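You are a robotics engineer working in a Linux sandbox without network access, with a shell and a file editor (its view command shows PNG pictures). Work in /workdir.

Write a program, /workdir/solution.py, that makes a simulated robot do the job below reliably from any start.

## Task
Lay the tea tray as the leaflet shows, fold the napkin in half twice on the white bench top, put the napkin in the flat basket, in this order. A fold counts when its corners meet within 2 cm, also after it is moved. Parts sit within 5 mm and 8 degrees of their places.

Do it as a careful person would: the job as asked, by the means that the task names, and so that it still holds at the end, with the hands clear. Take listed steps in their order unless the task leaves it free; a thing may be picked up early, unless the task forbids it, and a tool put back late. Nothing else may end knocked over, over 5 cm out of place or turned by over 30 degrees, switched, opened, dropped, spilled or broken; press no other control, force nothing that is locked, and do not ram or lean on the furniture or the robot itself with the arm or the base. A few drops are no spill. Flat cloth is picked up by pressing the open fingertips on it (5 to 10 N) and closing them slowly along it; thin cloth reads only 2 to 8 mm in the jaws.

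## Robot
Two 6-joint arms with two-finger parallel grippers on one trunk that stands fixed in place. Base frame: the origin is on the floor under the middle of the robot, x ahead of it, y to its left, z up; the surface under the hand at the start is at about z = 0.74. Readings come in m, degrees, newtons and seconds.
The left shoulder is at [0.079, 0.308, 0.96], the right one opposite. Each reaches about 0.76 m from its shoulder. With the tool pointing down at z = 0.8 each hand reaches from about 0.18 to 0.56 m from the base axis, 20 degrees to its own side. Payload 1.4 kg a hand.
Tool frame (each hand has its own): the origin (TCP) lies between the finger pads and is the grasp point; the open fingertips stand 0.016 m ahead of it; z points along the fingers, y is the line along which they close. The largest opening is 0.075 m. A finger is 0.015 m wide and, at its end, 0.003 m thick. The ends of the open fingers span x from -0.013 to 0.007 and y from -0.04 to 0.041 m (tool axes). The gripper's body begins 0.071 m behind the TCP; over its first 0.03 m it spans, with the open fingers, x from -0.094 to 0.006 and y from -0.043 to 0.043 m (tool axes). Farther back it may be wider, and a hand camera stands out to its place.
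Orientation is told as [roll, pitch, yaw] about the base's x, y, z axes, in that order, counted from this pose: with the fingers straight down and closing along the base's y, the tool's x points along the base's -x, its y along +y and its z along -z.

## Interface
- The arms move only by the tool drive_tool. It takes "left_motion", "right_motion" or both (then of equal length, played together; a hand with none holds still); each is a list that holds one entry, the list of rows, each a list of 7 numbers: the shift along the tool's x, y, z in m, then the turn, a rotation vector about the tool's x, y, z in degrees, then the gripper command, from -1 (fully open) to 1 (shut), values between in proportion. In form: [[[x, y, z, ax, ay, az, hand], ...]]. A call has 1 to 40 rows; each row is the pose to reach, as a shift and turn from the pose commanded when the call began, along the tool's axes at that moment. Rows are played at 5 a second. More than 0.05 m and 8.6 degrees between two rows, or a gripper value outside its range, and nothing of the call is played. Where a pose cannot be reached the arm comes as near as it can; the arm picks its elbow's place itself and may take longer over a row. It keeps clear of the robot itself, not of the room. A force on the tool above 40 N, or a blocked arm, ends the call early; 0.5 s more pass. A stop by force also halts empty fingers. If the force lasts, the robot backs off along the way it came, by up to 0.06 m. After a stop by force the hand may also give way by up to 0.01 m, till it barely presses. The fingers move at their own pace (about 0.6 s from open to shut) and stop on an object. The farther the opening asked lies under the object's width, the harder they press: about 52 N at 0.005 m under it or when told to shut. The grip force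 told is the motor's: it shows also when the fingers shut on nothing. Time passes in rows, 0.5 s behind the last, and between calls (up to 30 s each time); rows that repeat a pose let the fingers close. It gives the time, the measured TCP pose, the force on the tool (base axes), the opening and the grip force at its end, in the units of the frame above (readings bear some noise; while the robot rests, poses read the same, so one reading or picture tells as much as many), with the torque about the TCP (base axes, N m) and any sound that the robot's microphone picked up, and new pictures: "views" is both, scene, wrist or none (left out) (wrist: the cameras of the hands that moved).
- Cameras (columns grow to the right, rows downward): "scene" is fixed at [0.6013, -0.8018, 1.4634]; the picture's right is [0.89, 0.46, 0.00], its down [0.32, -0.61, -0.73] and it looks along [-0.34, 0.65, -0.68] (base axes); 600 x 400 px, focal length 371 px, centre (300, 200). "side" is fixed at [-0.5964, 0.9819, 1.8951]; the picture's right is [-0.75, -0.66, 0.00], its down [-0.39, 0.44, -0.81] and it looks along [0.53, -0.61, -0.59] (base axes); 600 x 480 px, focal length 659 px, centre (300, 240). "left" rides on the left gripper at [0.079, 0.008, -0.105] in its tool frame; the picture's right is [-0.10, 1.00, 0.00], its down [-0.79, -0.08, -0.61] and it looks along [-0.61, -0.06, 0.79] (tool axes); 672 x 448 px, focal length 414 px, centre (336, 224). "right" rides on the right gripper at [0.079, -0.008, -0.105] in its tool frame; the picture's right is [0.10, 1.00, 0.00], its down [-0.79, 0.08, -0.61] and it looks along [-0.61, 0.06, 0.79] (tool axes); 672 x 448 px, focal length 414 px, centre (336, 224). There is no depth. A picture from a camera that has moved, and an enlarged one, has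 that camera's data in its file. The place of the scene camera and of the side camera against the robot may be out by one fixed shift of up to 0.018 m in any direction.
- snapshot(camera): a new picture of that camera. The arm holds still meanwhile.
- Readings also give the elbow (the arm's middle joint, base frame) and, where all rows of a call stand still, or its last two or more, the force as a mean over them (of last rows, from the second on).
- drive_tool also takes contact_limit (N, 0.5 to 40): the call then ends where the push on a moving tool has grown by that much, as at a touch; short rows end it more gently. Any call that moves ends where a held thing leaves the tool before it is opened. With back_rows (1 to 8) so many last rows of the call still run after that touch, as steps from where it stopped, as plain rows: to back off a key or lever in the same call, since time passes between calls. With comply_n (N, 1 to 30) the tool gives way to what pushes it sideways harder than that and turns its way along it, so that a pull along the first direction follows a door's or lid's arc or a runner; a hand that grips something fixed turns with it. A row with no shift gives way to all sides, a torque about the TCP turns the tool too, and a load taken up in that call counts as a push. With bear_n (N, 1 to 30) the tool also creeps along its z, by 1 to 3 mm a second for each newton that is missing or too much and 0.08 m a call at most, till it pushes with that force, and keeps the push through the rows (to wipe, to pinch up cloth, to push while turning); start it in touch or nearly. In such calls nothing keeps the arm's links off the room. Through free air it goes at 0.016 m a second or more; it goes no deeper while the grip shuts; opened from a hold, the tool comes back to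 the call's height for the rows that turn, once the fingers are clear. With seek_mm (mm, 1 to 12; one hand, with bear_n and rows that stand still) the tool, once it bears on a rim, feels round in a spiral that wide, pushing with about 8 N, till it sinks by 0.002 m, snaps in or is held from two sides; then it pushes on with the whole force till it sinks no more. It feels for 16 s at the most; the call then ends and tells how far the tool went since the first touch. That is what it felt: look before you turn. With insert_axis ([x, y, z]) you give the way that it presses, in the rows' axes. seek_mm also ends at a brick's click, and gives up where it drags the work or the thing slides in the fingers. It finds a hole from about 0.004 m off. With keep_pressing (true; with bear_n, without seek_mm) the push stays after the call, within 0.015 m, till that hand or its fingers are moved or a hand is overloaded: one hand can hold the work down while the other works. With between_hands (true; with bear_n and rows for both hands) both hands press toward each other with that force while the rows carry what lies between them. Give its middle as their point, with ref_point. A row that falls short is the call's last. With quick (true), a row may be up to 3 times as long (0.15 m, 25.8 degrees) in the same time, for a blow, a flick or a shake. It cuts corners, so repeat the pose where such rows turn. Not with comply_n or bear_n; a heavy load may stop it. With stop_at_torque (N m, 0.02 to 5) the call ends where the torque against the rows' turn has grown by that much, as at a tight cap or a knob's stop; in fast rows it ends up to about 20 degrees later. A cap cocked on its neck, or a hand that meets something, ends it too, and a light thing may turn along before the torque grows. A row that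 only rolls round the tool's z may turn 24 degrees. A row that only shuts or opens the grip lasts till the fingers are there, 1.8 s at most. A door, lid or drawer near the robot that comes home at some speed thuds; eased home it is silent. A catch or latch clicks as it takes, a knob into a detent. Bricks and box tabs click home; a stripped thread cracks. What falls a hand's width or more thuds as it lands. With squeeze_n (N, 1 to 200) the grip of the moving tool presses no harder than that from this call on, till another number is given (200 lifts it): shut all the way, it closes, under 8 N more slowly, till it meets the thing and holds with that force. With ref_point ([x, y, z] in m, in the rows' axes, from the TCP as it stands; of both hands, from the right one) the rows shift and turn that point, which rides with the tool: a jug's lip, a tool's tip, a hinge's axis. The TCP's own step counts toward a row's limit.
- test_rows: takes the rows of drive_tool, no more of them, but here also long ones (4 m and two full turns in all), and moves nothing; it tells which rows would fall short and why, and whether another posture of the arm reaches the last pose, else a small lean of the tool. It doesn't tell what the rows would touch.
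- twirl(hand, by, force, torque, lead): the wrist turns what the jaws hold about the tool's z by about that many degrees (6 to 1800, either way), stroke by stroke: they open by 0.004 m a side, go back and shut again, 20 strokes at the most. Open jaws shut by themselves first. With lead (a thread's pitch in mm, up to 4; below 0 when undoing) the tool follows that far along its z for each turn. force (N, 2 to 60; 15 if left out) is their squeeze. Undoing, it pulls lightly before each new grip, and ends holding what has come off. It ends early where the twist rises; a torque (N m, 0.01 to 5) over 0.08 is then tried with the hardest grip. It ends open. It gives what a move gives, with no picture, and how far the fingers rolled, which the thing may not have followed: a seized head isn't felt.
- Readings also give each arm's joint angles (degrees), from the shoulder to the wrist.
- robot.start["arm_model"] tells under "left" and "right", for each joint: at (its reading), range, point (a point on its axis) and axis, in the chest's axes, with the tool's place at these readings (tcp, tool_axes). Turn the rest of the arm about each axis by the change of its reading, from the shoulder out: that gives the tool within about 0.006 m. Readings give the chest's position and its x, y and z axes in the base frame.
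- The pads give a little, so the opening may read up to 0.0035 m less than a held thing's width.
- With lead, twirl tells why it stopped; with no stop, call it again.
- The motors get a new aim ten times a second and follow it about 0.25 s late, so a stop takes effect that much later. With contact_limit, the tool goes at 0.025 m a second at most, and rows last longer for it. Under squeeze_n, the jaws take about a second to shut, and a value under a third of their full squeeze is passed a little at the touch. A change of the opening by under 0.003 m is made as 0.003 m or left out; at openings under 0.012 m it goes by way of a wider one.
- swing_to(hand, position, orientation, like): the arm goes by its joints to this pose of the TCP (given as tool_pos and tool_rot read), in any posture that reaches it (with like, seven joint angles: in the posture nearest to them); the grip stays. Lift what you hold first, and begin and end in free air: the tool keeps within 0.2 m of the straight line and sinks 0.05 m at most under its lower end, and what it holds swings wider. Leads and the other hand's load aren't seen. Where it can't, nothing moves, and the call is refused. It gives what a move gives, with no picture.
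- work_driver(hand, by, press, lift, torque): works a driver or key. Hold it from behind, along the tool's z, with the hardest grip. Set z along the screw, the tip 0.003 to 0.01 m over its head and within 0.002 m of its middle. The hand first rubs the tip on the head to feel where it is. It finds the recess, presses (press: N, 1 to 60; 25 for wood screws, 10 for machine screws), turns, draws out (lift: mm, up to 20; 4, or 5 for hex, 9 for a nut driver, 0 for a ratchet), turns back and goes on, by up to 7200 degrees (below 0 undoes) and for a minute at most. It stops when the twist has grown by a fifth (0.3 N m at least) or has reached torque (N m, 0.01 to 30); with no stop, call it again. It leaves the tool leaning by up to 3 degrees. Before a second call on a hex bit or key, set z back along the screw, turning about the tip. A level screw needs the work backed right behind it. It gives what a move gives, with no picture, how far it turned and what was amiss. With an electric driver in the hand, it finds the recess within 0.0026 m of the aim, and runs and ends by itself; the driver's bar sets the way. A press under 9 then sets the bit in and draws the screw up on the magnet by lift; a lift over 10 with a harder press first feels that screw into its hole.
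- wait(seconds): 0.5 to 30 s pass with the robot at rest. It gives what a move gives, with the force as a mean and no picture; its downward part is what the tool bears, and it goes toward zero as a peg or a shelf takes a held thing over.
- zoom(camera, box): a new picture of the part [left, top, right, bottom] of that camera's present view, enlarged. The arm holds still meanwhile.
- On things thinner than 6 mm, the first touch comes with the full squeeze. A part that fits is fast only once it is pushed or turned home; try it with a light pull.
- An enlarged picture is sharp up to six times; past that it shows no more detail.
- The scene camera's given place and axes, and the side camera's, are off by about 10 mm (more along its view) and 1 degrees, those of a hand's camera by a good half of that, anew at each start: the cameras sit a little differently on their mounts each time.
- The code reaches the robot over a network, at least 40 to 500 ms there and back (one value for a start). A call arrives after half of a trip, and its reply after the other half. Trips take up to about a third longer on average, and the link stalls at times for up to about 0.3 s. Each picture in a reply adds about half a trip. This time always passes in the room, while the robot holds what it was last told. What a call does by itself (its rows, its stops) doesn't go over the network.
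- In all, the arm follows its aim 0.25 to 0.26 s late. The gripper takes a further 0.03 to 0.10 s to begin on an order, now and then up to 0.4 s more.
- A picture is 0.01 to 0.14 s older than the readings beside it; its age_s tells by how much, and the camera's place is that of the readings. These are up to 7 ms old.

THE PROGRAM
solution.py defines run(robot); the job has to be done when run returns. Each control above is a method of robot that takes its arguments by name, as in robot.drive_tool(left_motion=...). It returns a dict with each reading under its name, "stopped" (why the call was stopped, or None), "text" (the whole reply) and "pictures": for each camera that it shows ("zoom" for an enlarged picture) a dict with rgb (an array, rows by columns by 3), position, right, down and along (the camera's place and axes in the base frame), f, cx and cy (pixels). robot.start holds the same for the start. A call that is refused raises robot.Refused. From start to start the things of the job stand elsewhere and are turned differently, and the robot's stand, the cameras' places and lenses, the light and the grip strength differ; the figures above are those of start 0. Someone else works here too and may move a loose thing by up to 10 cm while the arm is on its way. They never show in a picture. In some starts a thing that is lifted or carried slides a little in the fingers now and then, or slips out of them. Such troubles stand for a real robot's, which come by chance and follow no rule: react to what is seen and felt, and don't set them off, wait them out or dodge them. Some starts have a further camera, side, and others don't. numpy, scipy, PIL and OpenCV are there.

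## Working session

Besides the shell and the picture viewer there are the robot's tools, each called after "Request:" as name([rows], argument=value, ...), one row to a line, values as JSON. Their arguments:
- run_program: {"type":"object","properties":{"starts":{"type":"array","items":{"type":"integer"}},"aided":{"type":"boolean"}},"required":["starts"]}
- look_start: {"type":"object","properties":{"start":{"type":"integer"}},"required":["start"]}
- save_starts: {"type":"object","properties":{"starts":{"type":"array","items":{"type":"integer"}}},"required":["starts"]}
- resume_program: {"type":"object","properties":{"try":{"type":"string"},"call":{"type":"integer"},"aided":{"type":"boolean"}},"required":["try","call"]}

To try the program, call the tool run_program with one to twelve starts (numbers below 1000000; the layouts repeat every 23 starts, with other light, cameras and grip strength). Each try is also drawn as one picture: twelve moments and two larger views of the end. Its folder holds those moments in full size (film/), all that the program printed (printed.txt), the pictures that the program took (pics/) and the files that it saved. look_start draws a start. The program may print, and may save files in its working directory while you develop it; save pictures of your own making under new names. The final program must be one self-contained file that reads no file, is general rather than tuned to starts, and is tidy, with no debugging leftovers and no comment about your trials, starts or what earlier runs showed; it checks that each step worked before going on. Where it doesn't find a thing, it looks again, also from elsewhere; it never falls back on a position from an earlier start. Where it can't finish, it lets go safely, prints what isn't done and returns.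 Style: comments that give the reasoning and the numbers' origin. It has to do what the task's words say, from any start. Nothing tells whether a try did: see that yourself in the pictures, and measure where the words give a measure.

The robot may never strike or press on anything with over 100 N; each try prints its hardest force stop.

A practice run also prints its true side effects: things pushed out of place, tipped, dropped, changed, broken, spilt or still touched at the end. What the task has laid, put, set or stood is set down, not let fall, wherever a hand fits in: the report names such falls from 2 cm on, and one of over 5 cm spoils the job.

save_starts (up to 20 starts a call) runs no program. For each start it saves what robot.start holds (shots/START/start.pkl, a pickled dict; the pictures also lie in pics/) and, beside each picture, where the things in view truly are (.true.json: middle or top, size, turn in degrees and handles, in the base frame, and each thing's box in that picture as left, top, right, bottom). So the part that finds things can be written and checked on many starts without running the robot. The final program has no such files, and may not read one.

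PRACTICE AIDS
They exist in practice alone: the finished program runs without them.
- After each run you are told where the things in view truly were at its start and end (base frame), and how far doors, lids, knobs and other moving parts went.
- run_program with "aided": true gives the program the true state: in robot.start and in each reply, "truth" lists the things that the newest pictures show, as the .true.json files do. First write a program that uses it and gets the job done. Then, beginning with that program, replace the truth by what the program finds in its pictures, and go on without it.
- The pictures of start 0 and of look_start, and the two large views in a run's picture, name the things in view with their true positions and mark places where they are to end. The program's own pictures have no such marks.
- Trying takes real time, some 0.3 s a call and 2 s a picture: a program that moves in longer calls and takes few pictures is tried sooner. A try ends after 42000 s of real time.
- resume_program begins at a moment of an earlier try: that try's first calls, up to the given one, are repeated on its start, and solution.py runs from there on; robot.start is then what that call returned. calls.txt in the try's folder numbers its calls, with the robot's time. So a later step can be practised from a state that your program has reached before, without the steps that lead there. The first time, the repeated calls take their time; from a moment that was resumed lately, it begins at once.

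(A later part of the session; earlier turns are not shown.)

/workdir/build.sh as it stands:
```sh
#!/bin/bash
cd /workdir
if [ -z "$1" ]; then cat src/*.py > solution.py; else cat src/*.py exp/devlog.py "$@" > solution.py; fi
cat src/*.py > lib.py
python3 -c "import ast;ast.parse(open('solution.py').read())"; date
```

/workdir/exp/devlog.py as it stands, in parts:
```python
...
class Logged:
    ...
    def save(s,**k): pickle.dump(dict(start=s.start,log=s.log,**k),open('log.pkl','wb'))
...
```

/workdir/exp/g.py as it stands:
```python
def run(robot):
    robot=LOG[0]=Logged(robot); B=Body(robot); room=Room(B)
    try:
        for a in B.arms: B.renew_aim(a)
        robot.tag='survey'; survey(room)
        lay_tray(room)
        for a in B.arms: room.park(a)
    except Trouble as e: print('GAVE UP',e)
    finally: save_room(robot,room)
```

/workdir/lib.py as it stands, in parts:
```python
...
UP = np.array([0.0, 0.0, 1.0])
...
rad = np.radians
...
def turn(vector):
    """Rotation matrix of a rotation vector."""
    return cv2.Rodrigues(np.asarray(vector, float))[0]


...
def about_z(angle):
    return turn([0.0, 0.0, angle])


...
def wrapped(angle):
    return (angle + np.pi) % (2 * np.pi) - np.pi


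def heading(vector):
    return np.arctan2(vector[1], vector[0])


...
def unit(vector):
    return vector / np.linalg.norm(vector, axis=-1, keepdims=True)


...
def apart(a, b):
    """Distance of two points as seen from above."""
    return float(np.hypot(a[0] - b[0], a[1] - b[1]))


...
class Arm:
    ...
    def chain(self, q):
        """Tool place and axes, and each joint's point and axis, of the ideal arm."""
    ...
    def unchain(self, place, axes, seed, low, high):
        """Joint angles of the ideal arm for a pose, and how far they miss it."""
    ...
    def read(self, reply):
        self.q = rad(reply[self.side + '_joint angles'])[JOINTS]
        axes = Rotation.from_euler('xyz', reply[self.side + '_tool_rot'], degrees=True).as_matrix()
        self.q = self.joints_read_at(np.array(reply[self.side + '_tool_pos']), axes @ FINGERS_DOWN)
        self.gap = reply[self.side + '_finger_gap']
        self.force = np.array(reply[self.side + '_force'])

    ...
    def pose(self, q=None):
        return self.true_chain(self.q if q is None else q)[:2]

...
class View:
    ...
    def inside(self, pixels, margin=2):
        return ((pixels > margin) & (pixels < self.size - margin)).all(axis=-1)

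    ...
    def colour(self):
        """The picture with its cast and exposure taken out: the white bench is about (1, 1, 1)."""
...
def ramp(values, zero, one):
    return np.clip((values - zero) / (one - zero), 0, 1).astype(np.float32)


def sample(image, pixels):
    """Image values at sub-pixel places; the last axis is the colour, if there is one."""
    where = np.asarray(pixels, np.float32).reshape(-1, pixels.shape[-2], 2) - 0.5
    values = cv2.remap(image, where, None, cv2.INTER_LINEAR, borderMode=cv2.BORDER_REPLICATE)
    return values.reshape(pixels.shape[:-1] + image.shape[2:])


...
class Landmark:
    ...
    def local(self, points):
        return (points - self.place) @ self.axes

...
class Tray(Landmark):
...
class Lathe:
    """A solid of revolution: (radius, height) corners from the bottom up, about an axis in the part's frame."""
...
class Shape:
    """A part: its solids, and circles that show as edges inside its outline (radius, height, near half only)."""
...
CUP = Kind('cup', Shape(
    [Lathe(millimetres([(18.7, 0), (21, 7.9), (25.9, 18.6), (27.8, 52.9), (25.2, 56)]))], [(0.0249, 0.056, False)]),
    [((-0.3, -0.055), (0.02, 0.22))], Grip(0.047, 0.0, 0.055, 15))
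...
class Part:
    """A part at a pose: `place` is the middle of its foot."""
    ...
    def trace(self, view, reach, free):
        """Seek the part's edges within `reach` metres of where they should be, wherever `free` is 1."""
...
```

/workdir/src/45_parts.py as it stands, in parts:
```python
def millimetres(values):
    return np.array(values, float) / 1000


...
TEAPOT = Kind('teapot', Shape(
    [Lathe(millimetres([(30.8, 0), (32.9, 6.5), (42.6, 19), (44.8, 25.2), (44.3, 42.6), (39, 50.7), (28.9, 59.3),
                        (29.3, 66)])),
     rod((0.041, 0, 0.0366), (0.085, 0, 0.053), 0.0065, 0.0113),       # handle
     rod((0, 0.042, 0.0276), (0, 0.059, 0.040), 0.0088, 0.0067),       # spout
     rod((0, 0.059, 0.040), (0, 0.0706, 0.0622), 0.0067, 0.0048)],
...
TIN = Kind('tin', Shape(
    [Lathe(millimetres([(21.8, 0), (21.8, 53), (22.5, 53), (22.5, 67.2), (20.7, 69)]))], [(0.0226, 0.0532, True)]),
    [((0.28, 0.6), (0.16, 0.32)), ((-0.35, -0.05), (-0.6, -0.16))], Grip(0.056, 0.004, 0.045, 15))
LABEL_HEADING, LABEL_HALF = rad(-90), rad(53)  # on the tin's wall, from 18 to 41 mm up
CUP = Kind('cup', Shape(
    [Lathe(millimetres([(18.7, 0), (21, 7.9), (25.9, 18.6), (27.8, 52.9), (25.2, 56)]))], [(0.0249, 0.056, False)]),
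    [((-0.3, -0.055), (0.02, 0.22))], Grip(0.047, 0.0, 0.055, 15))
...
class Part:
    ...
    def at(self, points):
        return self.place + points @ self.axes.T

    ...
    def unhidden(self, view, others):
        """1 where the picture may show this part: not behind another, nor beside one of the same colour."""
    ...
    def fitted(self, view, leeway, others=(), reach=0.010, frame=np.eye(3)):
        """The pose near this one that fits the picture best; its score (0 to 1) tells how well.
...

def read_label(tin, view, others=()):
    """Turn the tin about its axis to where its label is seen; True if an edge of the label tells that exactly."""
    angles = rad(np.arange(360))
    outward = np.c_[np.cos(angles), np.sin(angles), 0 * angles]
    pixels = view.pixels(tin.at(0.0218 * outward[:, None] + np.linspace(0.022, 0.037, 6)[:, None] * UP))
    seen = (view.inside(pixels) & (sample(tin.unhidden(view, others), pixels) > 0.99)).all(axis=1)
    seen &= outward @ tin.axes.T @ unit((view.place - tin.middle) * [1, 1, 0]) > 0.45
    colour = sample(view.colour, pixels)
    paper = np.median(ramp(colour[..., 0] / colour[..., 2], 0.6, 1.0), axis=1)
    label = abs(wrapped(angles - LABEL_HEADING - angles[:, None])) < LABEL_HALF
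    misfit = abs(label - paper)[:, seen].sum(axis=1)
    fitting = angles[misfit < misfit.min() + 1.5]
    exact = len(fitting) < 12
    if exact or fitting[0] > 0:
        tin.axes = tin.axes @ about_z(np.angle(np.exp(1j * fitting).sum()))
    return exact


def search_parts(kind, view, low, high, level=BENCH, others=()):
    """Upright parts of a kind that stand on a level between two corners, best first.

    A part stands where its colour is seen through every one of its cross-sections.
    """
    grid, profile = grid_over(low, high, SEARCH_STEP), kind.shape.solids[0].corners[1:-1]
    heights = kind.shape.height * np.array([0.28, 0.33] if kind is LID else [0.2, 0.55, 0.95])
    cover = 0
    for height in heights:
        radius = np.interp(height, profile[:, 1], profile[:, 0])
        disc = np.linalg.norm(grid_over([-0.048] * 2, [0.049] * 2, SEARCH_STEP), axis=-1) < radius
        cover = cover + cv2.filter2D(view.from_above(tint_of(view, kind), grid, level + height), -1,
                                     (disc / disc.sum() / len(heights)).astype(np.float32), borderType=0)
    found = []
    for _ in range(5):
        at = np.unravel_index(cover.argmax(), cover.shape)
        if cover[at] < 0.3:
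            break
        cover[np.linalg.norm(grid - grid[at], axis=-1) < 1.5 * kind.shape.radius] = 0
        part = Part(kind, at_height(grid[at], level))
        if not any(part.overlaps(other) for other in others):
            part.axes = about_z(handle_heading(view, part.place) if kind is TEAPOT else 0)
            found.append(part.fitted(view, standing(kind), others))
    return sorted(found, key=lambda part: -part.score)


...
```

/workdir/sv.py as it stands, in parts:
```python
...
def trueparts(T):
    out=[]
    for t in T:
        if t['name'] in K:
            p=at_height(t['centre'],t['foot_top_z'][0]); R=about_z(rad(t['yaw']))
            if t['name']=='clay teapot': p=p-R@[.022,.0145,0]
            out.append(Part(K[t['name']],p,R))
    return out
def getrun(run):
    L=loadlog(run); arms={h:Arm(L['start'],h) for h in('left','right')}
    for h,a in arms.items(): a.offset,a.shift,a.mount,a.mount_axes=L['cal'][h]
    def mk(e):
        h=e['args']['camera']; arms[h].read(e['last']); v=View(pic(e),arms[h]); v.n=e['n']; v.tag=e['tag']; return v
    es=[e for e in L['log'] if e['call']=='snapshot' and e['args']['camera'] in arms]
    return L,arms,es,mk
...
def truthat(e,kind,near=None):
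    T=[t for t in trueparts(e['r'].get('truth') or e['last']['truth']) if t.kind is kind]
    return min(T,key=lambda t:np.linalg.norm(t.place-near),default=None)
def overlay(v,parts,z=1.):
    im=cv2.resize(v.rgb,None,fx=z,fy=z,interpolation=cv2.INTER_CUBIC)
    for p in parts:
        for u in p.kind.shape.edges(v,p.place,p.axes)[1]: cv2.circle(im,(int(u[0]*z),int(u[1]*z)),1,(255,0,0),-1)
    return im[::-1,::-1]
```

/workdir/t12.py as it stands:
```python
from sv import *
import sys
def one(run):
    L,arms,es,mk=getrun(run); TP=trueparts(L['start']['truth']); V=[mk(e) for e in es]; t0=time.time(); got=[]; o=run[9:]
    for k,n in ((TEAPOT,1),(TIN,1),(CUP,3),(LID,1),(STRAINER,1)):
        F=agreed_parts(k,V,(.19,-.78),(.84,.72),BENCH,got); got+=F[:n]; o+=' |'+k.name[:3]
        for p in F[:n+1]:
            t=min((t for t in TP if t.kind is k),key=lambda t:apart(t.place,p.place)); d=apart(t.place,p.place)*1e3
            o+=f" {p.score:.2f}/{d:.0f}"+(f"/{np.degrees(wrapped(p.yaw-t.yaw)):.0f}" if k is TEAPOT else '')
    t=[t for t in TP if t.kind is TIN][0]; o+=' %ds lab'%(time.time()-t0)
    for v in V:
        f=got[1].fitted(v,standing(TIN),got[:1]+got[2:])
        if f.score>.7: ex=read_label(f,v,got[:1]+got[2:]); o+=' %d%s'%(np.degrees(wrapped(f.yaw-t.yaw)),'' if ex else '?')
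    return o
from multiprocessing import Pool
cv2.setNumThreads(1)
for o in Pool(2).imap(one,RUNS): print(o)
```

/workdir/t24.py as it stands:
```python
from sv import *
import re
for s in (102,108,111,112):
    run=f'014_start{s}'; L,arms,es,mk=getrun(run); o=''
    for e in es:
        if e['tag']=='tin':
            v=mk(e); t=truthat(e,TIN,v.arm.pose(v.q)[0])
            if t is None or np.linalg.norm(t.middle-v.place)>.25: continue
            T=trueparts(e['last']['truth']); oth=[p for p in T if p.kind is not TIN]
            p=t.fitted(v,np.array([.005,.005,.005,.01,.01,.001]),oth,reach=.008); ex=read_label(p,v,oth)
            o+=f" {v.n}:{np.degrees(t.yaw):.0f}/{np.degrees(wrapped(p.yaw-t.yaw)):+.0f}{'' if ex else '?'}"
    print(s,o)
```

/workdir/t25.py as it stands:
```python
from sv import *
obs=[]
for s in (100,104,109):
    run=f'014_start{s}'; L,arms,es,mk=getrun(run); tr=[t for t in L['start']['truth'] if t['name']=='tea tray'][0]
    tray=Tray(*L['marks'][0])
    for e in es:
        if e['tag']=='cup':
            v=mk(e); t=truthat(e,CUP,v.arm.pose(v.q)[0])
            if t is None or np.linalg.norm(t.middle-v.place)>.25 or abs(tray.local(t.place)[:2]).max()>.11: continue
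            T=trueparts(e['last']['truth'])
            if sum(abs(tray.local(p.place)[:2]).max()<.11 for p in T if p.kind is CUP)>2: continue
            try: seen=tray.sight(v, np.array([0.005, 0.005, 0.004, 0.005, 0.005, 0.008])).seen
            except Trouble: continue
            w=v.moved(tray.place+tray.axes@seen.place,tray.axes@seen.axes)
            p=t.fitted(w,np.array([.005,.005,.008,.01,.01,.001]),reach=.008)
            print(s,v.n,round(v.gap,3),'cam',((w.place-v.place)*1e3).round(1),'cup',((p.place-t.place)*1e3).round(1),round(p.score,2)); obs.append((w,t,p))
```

View /workdir/v/a.png

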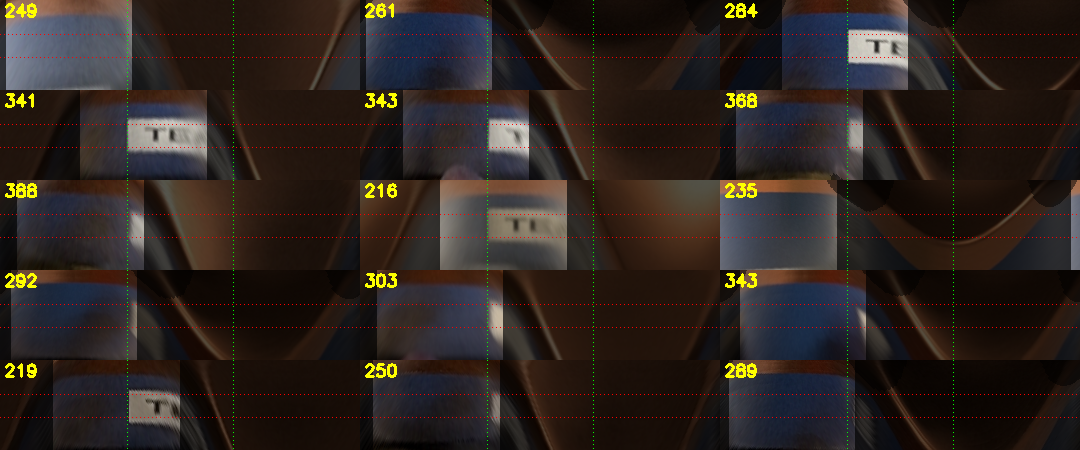

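```bash
cd /workdir && python3 - <<'E'
p='src/45_parts.py'; s=open(p).read()
a=s.index("def read_label("); b=s.index("def search_parts(")
s=s[:a]+'''def read_label(tin, view, others=()):
    """Turn the tin about its axis to where its label is seen; True if an edge of the label tells that exactly."""
    angles = rad(np.arange(360))
    outward = np.c_[np.cos(angles), np.sin(angles), 0 * angles]
    heights = millimetres([10, 12, 14, 21, 24, 27, 30, 33, 36, 38, 45, 47, 49])
    pixels = view.pixels(tin.at(0.0218 * outward[:, None] + heights[:, None] * UP))
    seen = (view.inside(pixels) & (sample(tin.unhidden(view, others), pixels) > 0.99)).all(axis=1)
    seen &= outward @ tin.axes.T @ unit((view.place - tin.middle) * [1, 1, 0]) > 0.45
    # The paint mirrors the room, so paper is told by having more red than the paint above and below it.
    red = sample(view.colour[..., 0], pixels) + 0.03
    paint = (np.median(red[:, :3], axis=1) + np.median(red[:, -3:], axis=1)) / 2
    paper = ramp(np.percentile(red[:, 3:-3], 70, axis=1) / paint, 1.25, 1.5)
    label = abs(wrapped(angles - LABEL_HEADING - angles[:, None])) < LABEL_HALF
    misfit = abs(label - paper)[:, seen].sum(axis=1)
    fitting = angles[misfit < misfit.min() + 2]
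    exact = len(fitting) < 9 and misfit.min() < 8 and min(paper[seen].sum(), (1 - paper[seen]).sum()) > 12
    if exact or misfit[0] > misfit.min() + 15:
        tin.axes = tin.axes @ about_z(np.angle(np.exp(1j * fitting).sum()))
    return exact


'''+s[b:]
open(p,'w').write(s)
E
./build.sh exp/g.py; python3 t24.py | sed -e 's/ [0-9]*:-\?[0-9]*\// /g'; python3 t12.py | sed -e 's/|.*lab//'
```

```text
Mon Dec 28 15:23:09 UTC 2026
102  +0? -0? -0? -0? -0? +0? -0? +0? +0? +0? -1 -1 +0 -1 +0 +122? -1 -1 -0 -0 -0 -1 -0 +0 +1 +2 +0 -0 +2 +1 +4 +5 +4 +3 +0? +0? -0?
108  +0? +0? +0? -0? -0? -1 -1 -0 +0 -0 +0 +0? +0? +0? +0? -0? +1 -1 -0 -0 -0 +0 -0 +1 +1 +1 -0? +2 +2 +0? +0? +0? -3 -1 -1 -1
111  +0? +1 +1 +0? +1 +2 +1 +0? +0? +0? -0 -0 -1 -1 -0 -1 +1 +1 +2 +0 +2 +0 +1 +2 +0? +4 +4 +1 +0? +0? +0?
112  +152? +0? +116? +2 +1 +2 +2 +1 +3 +3 +3 +3 +3 -0? -0? -0? +0? -0? -0? +0? +0? +0? +0 -1 -0 +0 -1 -1 -0 +0 +2 +3 +2 +2 +3 +3 +4 +3 +3 +3
0  19? -86? 25? 64? 51? 12? 32? 52? 1? 1
2  -2 -1
6  -73? 38? 33? -73? -73? 48? -73? 2 -74? 101? 2 1
8  -2 -1 -4 -3 -7 1? -2?
11  0? 0 1 0 1 4 0 -1?
14  1 2 0 0 0 0 0 -58? -29? -63?
15  -33? -12? -8? -39? -2? 50?
18  0 -1 0? -1 0? 0? 0 2
19  4 6
20  0 12? 13? -2 -2 1 -4 -1 13?
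21  2? 1 2 2 2 2 2
```

```bash
cd /workdir && sed -i 's/            print(s,v.n,round(v.gap,3).*; obs.append/            obs.append/' t25.py && cat >> t25.py <<'E'
def kind(x): return CUP._replace(shape=Shape([Lathe(millimetres([(x[0],0),(x[1],7.9),(x[2],18.6),(x[3],x[6]),(x[4],x[7])]))],[(x[5]/1e3,x[7]/1e3,False)]))
x0=np.array([18.7,21,25.9,27.8,25.2,24.9,52.9,56]); x=x0.copy(); obs=obs[::2]
T=[Part(CUP,t.place+[-.0012,.0003,.0013]) for w,t,p in obs]; P=[p for w,t,p in obs]
TR=[p.trace(w,.0015,w.clear) for w,t,p in obs]
def move(pts,y):
    r=np.hypot(pts[:,0],pts[:,1])*1e3; z=pts[:,2]*1e3; hole=(z>55.9)&(r<25.05)
    r2=np.where(hole,y[5],np.interp(z,[0,7.9,18.6,52.9,56],y[:5])); z2=np.interp(z,[0,7.9,18.6,52.9,56],[0,7.9,18.6,y[6],y[7]])
    return np.c_[pts[:,:2]*(r2/r)[:,None],z2/1e3]
def res(y):
    o=[(y[:8]-x0)/2.]
    for i,((w,_,_),t,(pts,found,nor,seen,sharp,sc)) in enumerate(zip(obs,T,TR)):
        c=y[8+3*i:11+3*i]/1e3; o+=[((w.pixels(t.place+c+move(pts,y))-found)*nor).sum(1)[seen&sharp]/2,c/[.002,.002,.0007]]
    return np.concatenate(o)
y=least_squares(res,np.r_[x,np.zeros(3*len(P))],loss='soft_l1',max_nfev=25).x; print(y[:8],y[8:].reshape(-1,3).mean(0), np.median(abs(res(y)))*2)
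ims=[overlay(w,[p],2.5) for w,t,p in obs[:1]]
w,t,p=obs[0]; u=(w.size-w.pixels(p.middle))*2.5; Image.fromarray(np.hstack([overlay(w,q,2.5)[int(u[1]-330):int(u[1]+250),int(u[0]-300):int(u[0]+300)] for q in ([],[p])])).save('v/a.png')
E
python3 t25.py
```

```text
[ -6.279 -16.807  -2.026  19.286  17.183  17.389 111.611 112.256] [-13.576  12.693  -7.816] 13.662380539007911
```

```bash
cd /workdir && sed -i 's/for i,((w,_,_),t,(pts/for i,((w,_,p),t,(pts/; s/t.place+c+move(pts,y))/t.place+c+move(pts,y)@about_z(p.yaw).T)/' t25.py && python3 t25.py
```

```text
[18.966 20.836 25.767 28.216 25.492 25.677 55.883 58.869] [ 0.9   -0.708 -0.023] 0.5517401447644786
```

View /workdir/v/a.png

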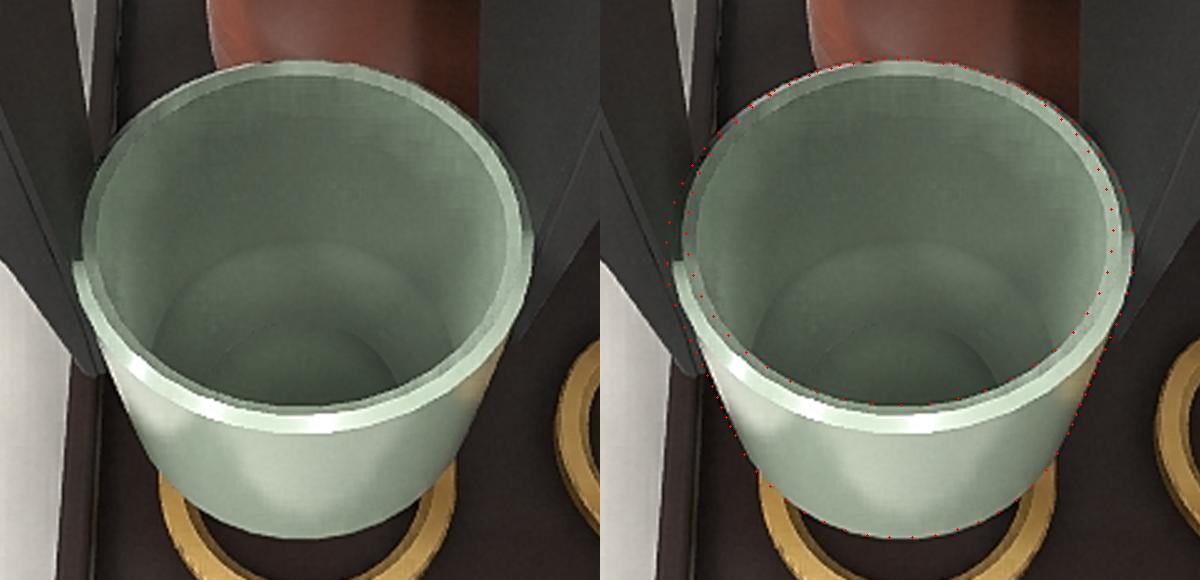

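```bash
cd /workdir && sed -i 's|o=\[(y\[:8\]-x0)/2.\]|o=[(y[:8]-np.r_[x0[:6],54.5,56.3])/np.r_[[2.]*6,.02,.02]]|' t25.py && python3 t25.py && python3 - <<'E'
from dev_util import *
from lib import *
from sv import trueparts
import glob,os
print(os.listdir('runs/014_start100'))
E
```

```text
[20.404 22.029 26.628 28.24  25.956 25.984 54.495 56.624] [ 1.577 -1.136  0.786] 0.6362453733078554
['film', 'calls.txt', 'solution.py', 'trace.txt', 'printed.txt', 'pics', 'log.pkl', 'film.png']
```

```bash
cd /workdir && python3 - <<'E'
p='src/45_parts.py'; s=open(p).read()
s=s.replace("[(18.7, 0), (21, 7.9), (25.9, 18.6), (27.8, 52.9), (25.2, 56)]))], [(0.0249, 0.056, False)])","[(19.5, 0), (21.5, 7.9), (26.6, 18.6), (28.4, 54.5), (26.5, 56.5)]))], [(0.026, 0.0563, False)])")
open(p,'w').write(s)
E
./build.sh exp/g.py; cat > t27.py <<'E'
from sv import *
import sys
# bias of fits against truth, with the camera set right by the rings
D={}
for s in (100,102,104,108,109,111,112):
    run=f'014_start{s}'; L,arms,es,mk=getrun(run); tray=Tray(*L['marks'][0])
    for e in es:
        k={'cup':CUP,'tin':TIN,'teapot':TEAPOT}.get(e['tag'])
        if k:
            v=mk(e); t=truthat(e,k,v.arm.pose(v.q)[0])
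            if t is None or np.linalg.norm(t.middle-v.place)>.25 or abs(tray.local(t.place)[:2]).max()>.11: continue
            oth=[p for p in trueparts(e['last']['truth']) if apart(p.place,t.place)>.001]
            p=t.fitted(v,np.array([.005,.005,.008,.01,.01,.001]),oth,reach=.008)
            D.setdefault((k.name,v.gap<k.grip.width+.002),[]).append(np.r_[(p.place-t.place)@about_z(heading(t.place-v.place))*1e3,p.score])
for k,d in D.items(): print(k,len(d),np.mean(d,0),np.std(d,0))
E
python3 t27.py
```

```text
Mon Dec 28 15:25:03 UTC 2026
('teapot', True) 17 [1.187 0.716 1.379 0.852] [0.962 0.867 0.886 0.221]
('teapot', False) 10 [1.548 1.234 1.486 0.896] [0.711 1.127 0.804 0.062]
('tin', True) 63 [ 2.375 -1.478  1.07   0.845] [1.803 1.188 0.661 0.195]
('tin', False) 60 [ 2.685 -1.662  0.72   0.875] [1.943 1.109 1.334 0.062]
('cup', True) 42 [ 2.453 -0.916  1.576  0.884] [1.581 1.377 1.009 0.153]
('cup', False) 33 [ 3.308 -1.361  0.887  0.747] [1.816 1.096 1.609 0.068]
```

```bash
cd /workdir && cat > t28.py <<'E'
from sv import *
for run,n in (('014_start106',116),('014_start106',126),('014_start107',158),('014_start105',43)):
    L,arms,es,mk=getrun(run); a=arms['right']; prev=[e for e in L['log'] if e['n']<n and 'clock' in e['r']][-1]; a.read(prev['r']); e=L['log'][n-1]
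    p,R=a.chain(a.q)[:2]; q=a.q; print(run,n,np.degrees(q).round(),e['r']['text'].split('stopped')[-1][:100]); o=[]
    for r in e['args']['right_motion'][0]:
        q,_=a.unchain(p+R@r[:3],R@turn(rad(r[3:6])),q,a.low-.2,a.high+.2); o.append(' '.join('%d'%x for x in np.degrees(q[1:4])))
    print(' | '.join(o))
E
python3 t28.py
```

```text
014_start106 116 [-14.  58.  31.  68.  80. -47.]  in row 5 (right hand): the force on the tool passed its limit at 40 N (the readings are from after 
57 32 66 | 56 33 65 | 55 33 65 | 55 34 65 | 55 34 64 | 55 34 64 | 55 34 64 | 55 35 63 | 55 35 63 | 54 36 62 | 54 36 62 | 54 36 62 | 54 37 61
014_start106 126 [-14.  59.  30.  66.  80. -47.]  in row 3 (right hand): the force on the tool passed its limit at 40 N (the readings are from after 
57 31 65 | 56 32 64 | 56 32 64 | 56 33 63 | 56 33 63 | 56 33 63 | 55 34 62 | 55 34 62 | 55 35 61 | 55 35 61 | 55 35 60 | 55 36 60 | 54 36 60
014_start107 158 [ -1.  59.  37.  69.  70. -58.]  in row 16 (right hand): the force on the tool passed its limit at 40 N (the readings are from after
58 35 69 | 59 34 70 | 59 33 70 | 60 32 71 | 60 31 71 | 61 30 72 | 61 29 72 | 62 28 73 | 62 27 73 | 63 26 74 | 64 25 74 | 64 24 75 | 65 22 76 | 65 21 76 | 66 20 77 | 67 19 77
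014_start105 43 [-22. -31. 138.  67.  80. -62.] clock: 89.6
left_tool_pos: [0.2211, 0.5459, 1.0169]
left_tool_rot: [1.2, -15.5, 53.4]
left_force: [0
-29 136 67 | -29 136 66 | -28 132 71 | -28 132 70 | -27 132 69 | -26 134 68 | -26 133 67 | -25 133 67 | -25 131 70 | -24 130 70 | -24 134 66 | -23 134 65 | -22 133 65 | -22 133 65
```

```bash
cd /workdir && ls && wc -l src/*.py exp/*.py && cat build.sh
```

```text
build.sh
cal1.py
cal2.py
cal3.py
cal4.py
caldata.pkl
caldata2.pkl
dev_util.py
exp
fake.py
fing.pkl
fing.py
fr.py
lay.py
leaf.pkl
lib.py
pics
runs
sh.py
shapes.pkl
shapeviews.pkl
shots
show.py
shp.py
shpfit.py
solution.py
src
start0
stops.py
sv.py
t1.py
t10.py
t11.py
t12.py
t13.py
t14.py
t15.py
t16.py
t17.py
t18.py
t19.py
t2.py
t20.py
t21.py
t22.py
t23.py
t24.py
t25.py
t26.py
t27.py
t28.py
t3.py
t4.py
t5.py
t6.py
t7.py
t8.py
t9.py
v
    71 src/10_geometry.py
   129 src/20_arm.py
    93 src/25_body.py
   112 src/30_view.py
   244 src/35_calibrate.py
    98 src/40_shapes.py
   222 src/45_parts.py
    40 src/47_leaflet.py
   198 src/50_room.py
    94 src/60_survey.py
   345 src/70_tray.py
    24 exp/a.py
    24 exp/b.py
    55 exp/base.py
    47 exp/c.py
     1 exp/cals.py
    40 exp/common.py
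    19 exp/d.py
    26 exp/devlog.py
    30 exp/e.py
    22 exp/f.py
     9 exp/g.py
    25 exp/kin.py
  1968 total
#!/bin/bash
cd /workdir
if [ -z "$1" ]; then cat src/*.py > solution.py; else cat src/*.py exp/devlog.py "$@" > solution.py; fi
cat src/*.py > lib.py
python3 -c "import ast;ast.parse(open('solution.py').read())"; date
```

```bash
cd /workdir && cat src/10_geometry.py src/20_arm.py
```

```text
from collections import namedtuple
from copy import copy
from functools import cached_property, partial
from itertools import product

import cv2
import numpy as np
from scipy.optimize import least_squares
from scipy.spatial import cKDTree
from scipy.spatial.distance import cdist
from scipy.spatial.transform import Rotation

BENCH = 0.74
UP = np.array([0.0, 0.0, 1.0])
FINGERS_DOWN = np.diag([-1.0, 1.0, -1.0])
rad = np.radians


class Trouble(Exception):
    """A step did not work; the caller may look again and retry."""


def turn(vector):
    """Rotation matrix of a rotation vector."""
    return cv2.Rodrigues(np.asarray(vector, float))[0]


def turn_of(matrix):
    """Rotation vector of a rotation matrix."""
    return Rotation.from_matrix(matrix).as_rotvec()


def about_z(angle):
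    return turn([0.0, 0.0, angle])


def hand_axes(yaw, tilt):
    """Tool axes with level jaws, the fingers leaning by tilt toward the compass direction yaw."""
    return about_z(yaw) @ turn([0.0, -tilt, 0.0]) @ FINGERS_DOWN


def wrapped(angle):
    return (angle + np.pi) % (2 * np.pi) - np.pi


def heading(vector):
    return np.arctan2(vector[1], vector[0])


def flat(angle):
    return np.array([np.cos(angle), np.sin(angle), 0.0])


def unit(vector):
    return vector / np.linalg.norm(vector, axis=-1, keepdims=True)


def at_height(point, z):
    return np.array([point[0], point[1], z])


def apart(a, b):
    """Distance of two points as seen from above."""
    return float(np.hypot(a[0] - b[0], a[1] - b[1]))


def squared_up(matrix):
    u, _, v = np.linalg.svd(matrix)
    return u @ v


# ---------------------------------------------------------------- the arms

JOINTS = [0, 1, 3, 4, 5, 6]  # the third of the seven readings is not a joint
FULL_GAP = 0.075
# Nominal place and rotation vector of each hand camera in its tool frame.
MOUNTS = {'left': ([0.0792, 0.0079, -0.1054], [-0.4969, -0.5473, 1.6017]),
          'right': ([0.0794, -0.0078, -0.1045], [-0.5336, -0.4839, 1.4153])}
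# How far each joint trails its command when it slides (friction over stiffness).
FRICTION = rad([0.24, 0.65, 0.55, 0.42, 0.40, 0.40])
# How far each joint gives beyond its reading, per metre of lever to the hand's weight.
GIVE = np.array([0.0, 0.02, 0.0, 0.18, 0.2, 0.0])
# The elbow is straight at 14 degrees; near that the arm can no longer correct its reach.
LEAST_ELBOW = rad(19)


class Arm:
    """Kinematics, calibration and state of one arm.

    Joint angles are always the motors' readings. Poses are true ones: the
    wrist sits some degrees off its readings and the whole arm a few
    centimetres off its place, which `offset` and `shift` make good.
    """

    def __init__(self, start, side):
        model, chest = start['arm_model'][side], np.array(start['chest position'])
        self.side, self.sign = side, 1 if side == 'left' else -1
        self.model_at = rad(model['at'])[JOINTS]
        self.low, self.high = rad(model['range'])[JOINTS].T + rad([[2.5], [-2.5]])
        self.low[2] = LEAST_ELBOW
        self.points = np.array(model['point'])[JOINTS] + chest
        self.axes = unit(np.array(model['axis'])[JOINTS])
        self.tcp = np.array(model['tcp']) + chest
        self.tool_axes = squared_up(np.array(model['tool_axes']).T)
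        self.offset, self.shift = np.zeros(6), np.zeros(3)
        self.mount, self.mount_axes = np.array(MOUNTS[side][0]), turn(MOUNTS[side][1])
        self.q = self.model_at.copy()
        self.read(start)
        self.jaws = self.gap            # the opening last asked for
        self.goal = self.q.copy()       # where the joints were last meant to go
        self.drag = np.zeros(6)         # the command's lead over that, against friction
        self.sag = np.zeros(6)          # and against load, learnt from the readings
        self.aim = self.chain(self.q)[:2]
        self.load = self.held = None    # the part in the fingers, and its pose in the tool frame
        self.white = np.full(3, 150, np.float32)  # the bench as this hand's camera last saw it

    def chain(self, q):
        """Tool place and axes, and each joint's point and axis, of the ideal arm."""
        axes, place = np.eye(3), np.zeros(3)
        points, directions = np.empty((6, 3)), np.empty((6, 3))
        for i in range(6):
            point = self.points[i]
            points[i], directions[i] = axes @ point + place, axes @ self.axes[i]
            step = turn(self.axes[i] * (q[i] - self.model_at[i]))
            place, axes = place + axes @ (point - step @ point), axes @ step
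        return axes @ self.tcp + place, axes @ self.tool_axes, points, directions

    def unchain(self, place, axes, seed, low, high):
        """Joint angles of the ideal arm for a pose, and how far they miss it."""
        q, miss = np.clip(seed, low, high), np.inf
        for _ in range(40):
            p, r, points, directions = self.chain(q)
            error = np.r_[place - p, 0.2 * turn_of(axes @ r.T)]
            before, miss = miss, np.linalg.norm(error)
            if miss < 3e-5 or abs(before - miss) < 2e-3 * miss:
                break
            jacobian = np.vstack([np.cross(directions, p - points).T, 0.2 * directions.T])
            step = np.linalg.solve(jacobian.T @ jacobian + 1e-5 * np.eye(6), jacobian.T @ error)
            q = np.clip(q + step * min(1.0, 0.5 / (abs(step).max() + 1e-9)), low, high)
        return q, miss

    def joints_read_at(self, place, axes):
        """Joint readings behind a pose reading, which is finer than they are."""
        return self.unchain(place, axes, self.q, self.low - 0.08, self.high + 0.08)[0]

    def read(self, reply):
        self.q = rad(reply[self.side + '_joint angles'])[JOINTS]
        axes = Rotation.from_euler('xyz', reply[self.side + '_tool_rot'], degrees=True).as_matrix()
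        self.q = self.joints_read_at(np.array(reply[self.side + '_tool_pos']), axes @ FINGERS_DOWN)
        self.gap = reply[self.side + '_finger_gap']
        self.force = np.array(reply[self.side + '_force'])

    def give(self, q):
        place, axes, points, directions = self.chain(q)
        lever = place - 0.1 * axes[:, 2] - points
        return GIVE * (directions[:, 1] * lever[:, 0] - directions[:, 0] * lever[:, 1])

    def true_chain(self, q):
        place, axes, points, _ = self.chain(q + self.offset + self.give(q + self.offset))
        return place + self.shift, axes, points + self.shift

    def pose(self, q=None):
        return self.true_chain(self.q if q is None else q)[:2]

    def bearing(self, place):
        """Compass direction and distance of a place from the shoulder's upright axis."""
        way = place - self.shift - self.points[0]
        return heading(way), np.hypot(way[0], way[1])

    def solve(self, place, axes, seed=None):
        """Joint readings that put the tool truly at this pose, or None."""
        if seed is None:
            azimuth = self.bearing(place)[0]
            twist = wrapped(heading(axes[:, 1]) - np.pi / 2 - azimuth)
            seed = np.array([-self.sign * azimuth, 0.6, 1.4, 0.9, np.pi / 2, self.sign * twist])
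        q, miss = self.unchain(place - self.shift, axes, seed + self.offset,
                               self.low + self.offset, self.high + self.offset)
        return q - self.offset - self.give(q - self.give(q)) if miss < 3e-4 else None

    def rows(self, track, gaps):
        """drive_tool rows for a track of joint angles, led ahead by friction and sag."""
        place, axes = self.aim
        rows = []
        for q, gap in zip(track, gaps):
            self.drag = np.clip(self.drag + 6 * (q - self.goal), -FRICTION, FRICTION)
            self.goal = q
            self.aim = self.chain(np.clip(q + self.drag + self.sag, self.low - 0.035, self.high + 0.035))[:2]
            rows.append([*(axes.T @ (self.aim[0] - place)), *np.degrees(turn_of(axes.T @ self.aim[1])),
                         np.clip(1 - 2 * gap / FULL_GAP, -1, 1)])
        self.jaws = gaps[-1]
        return [[[float(value) for value in row] for row in rows]]

    def learn_miss(self):
        """Lead the next command by what the last one missed; a joint that must turn back crosses its friction."""
        miss = self.goal - self.q
        back = (miss * self.drag < 0) & (abs(miss) > rad(0.12))
        self.drag[back] = 0.5 * FRICTION[back] * np.sign(miss[back])
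        self.sag = np.clip(self.sag + 0.9 * miss, -rad(4), rad(4))
```

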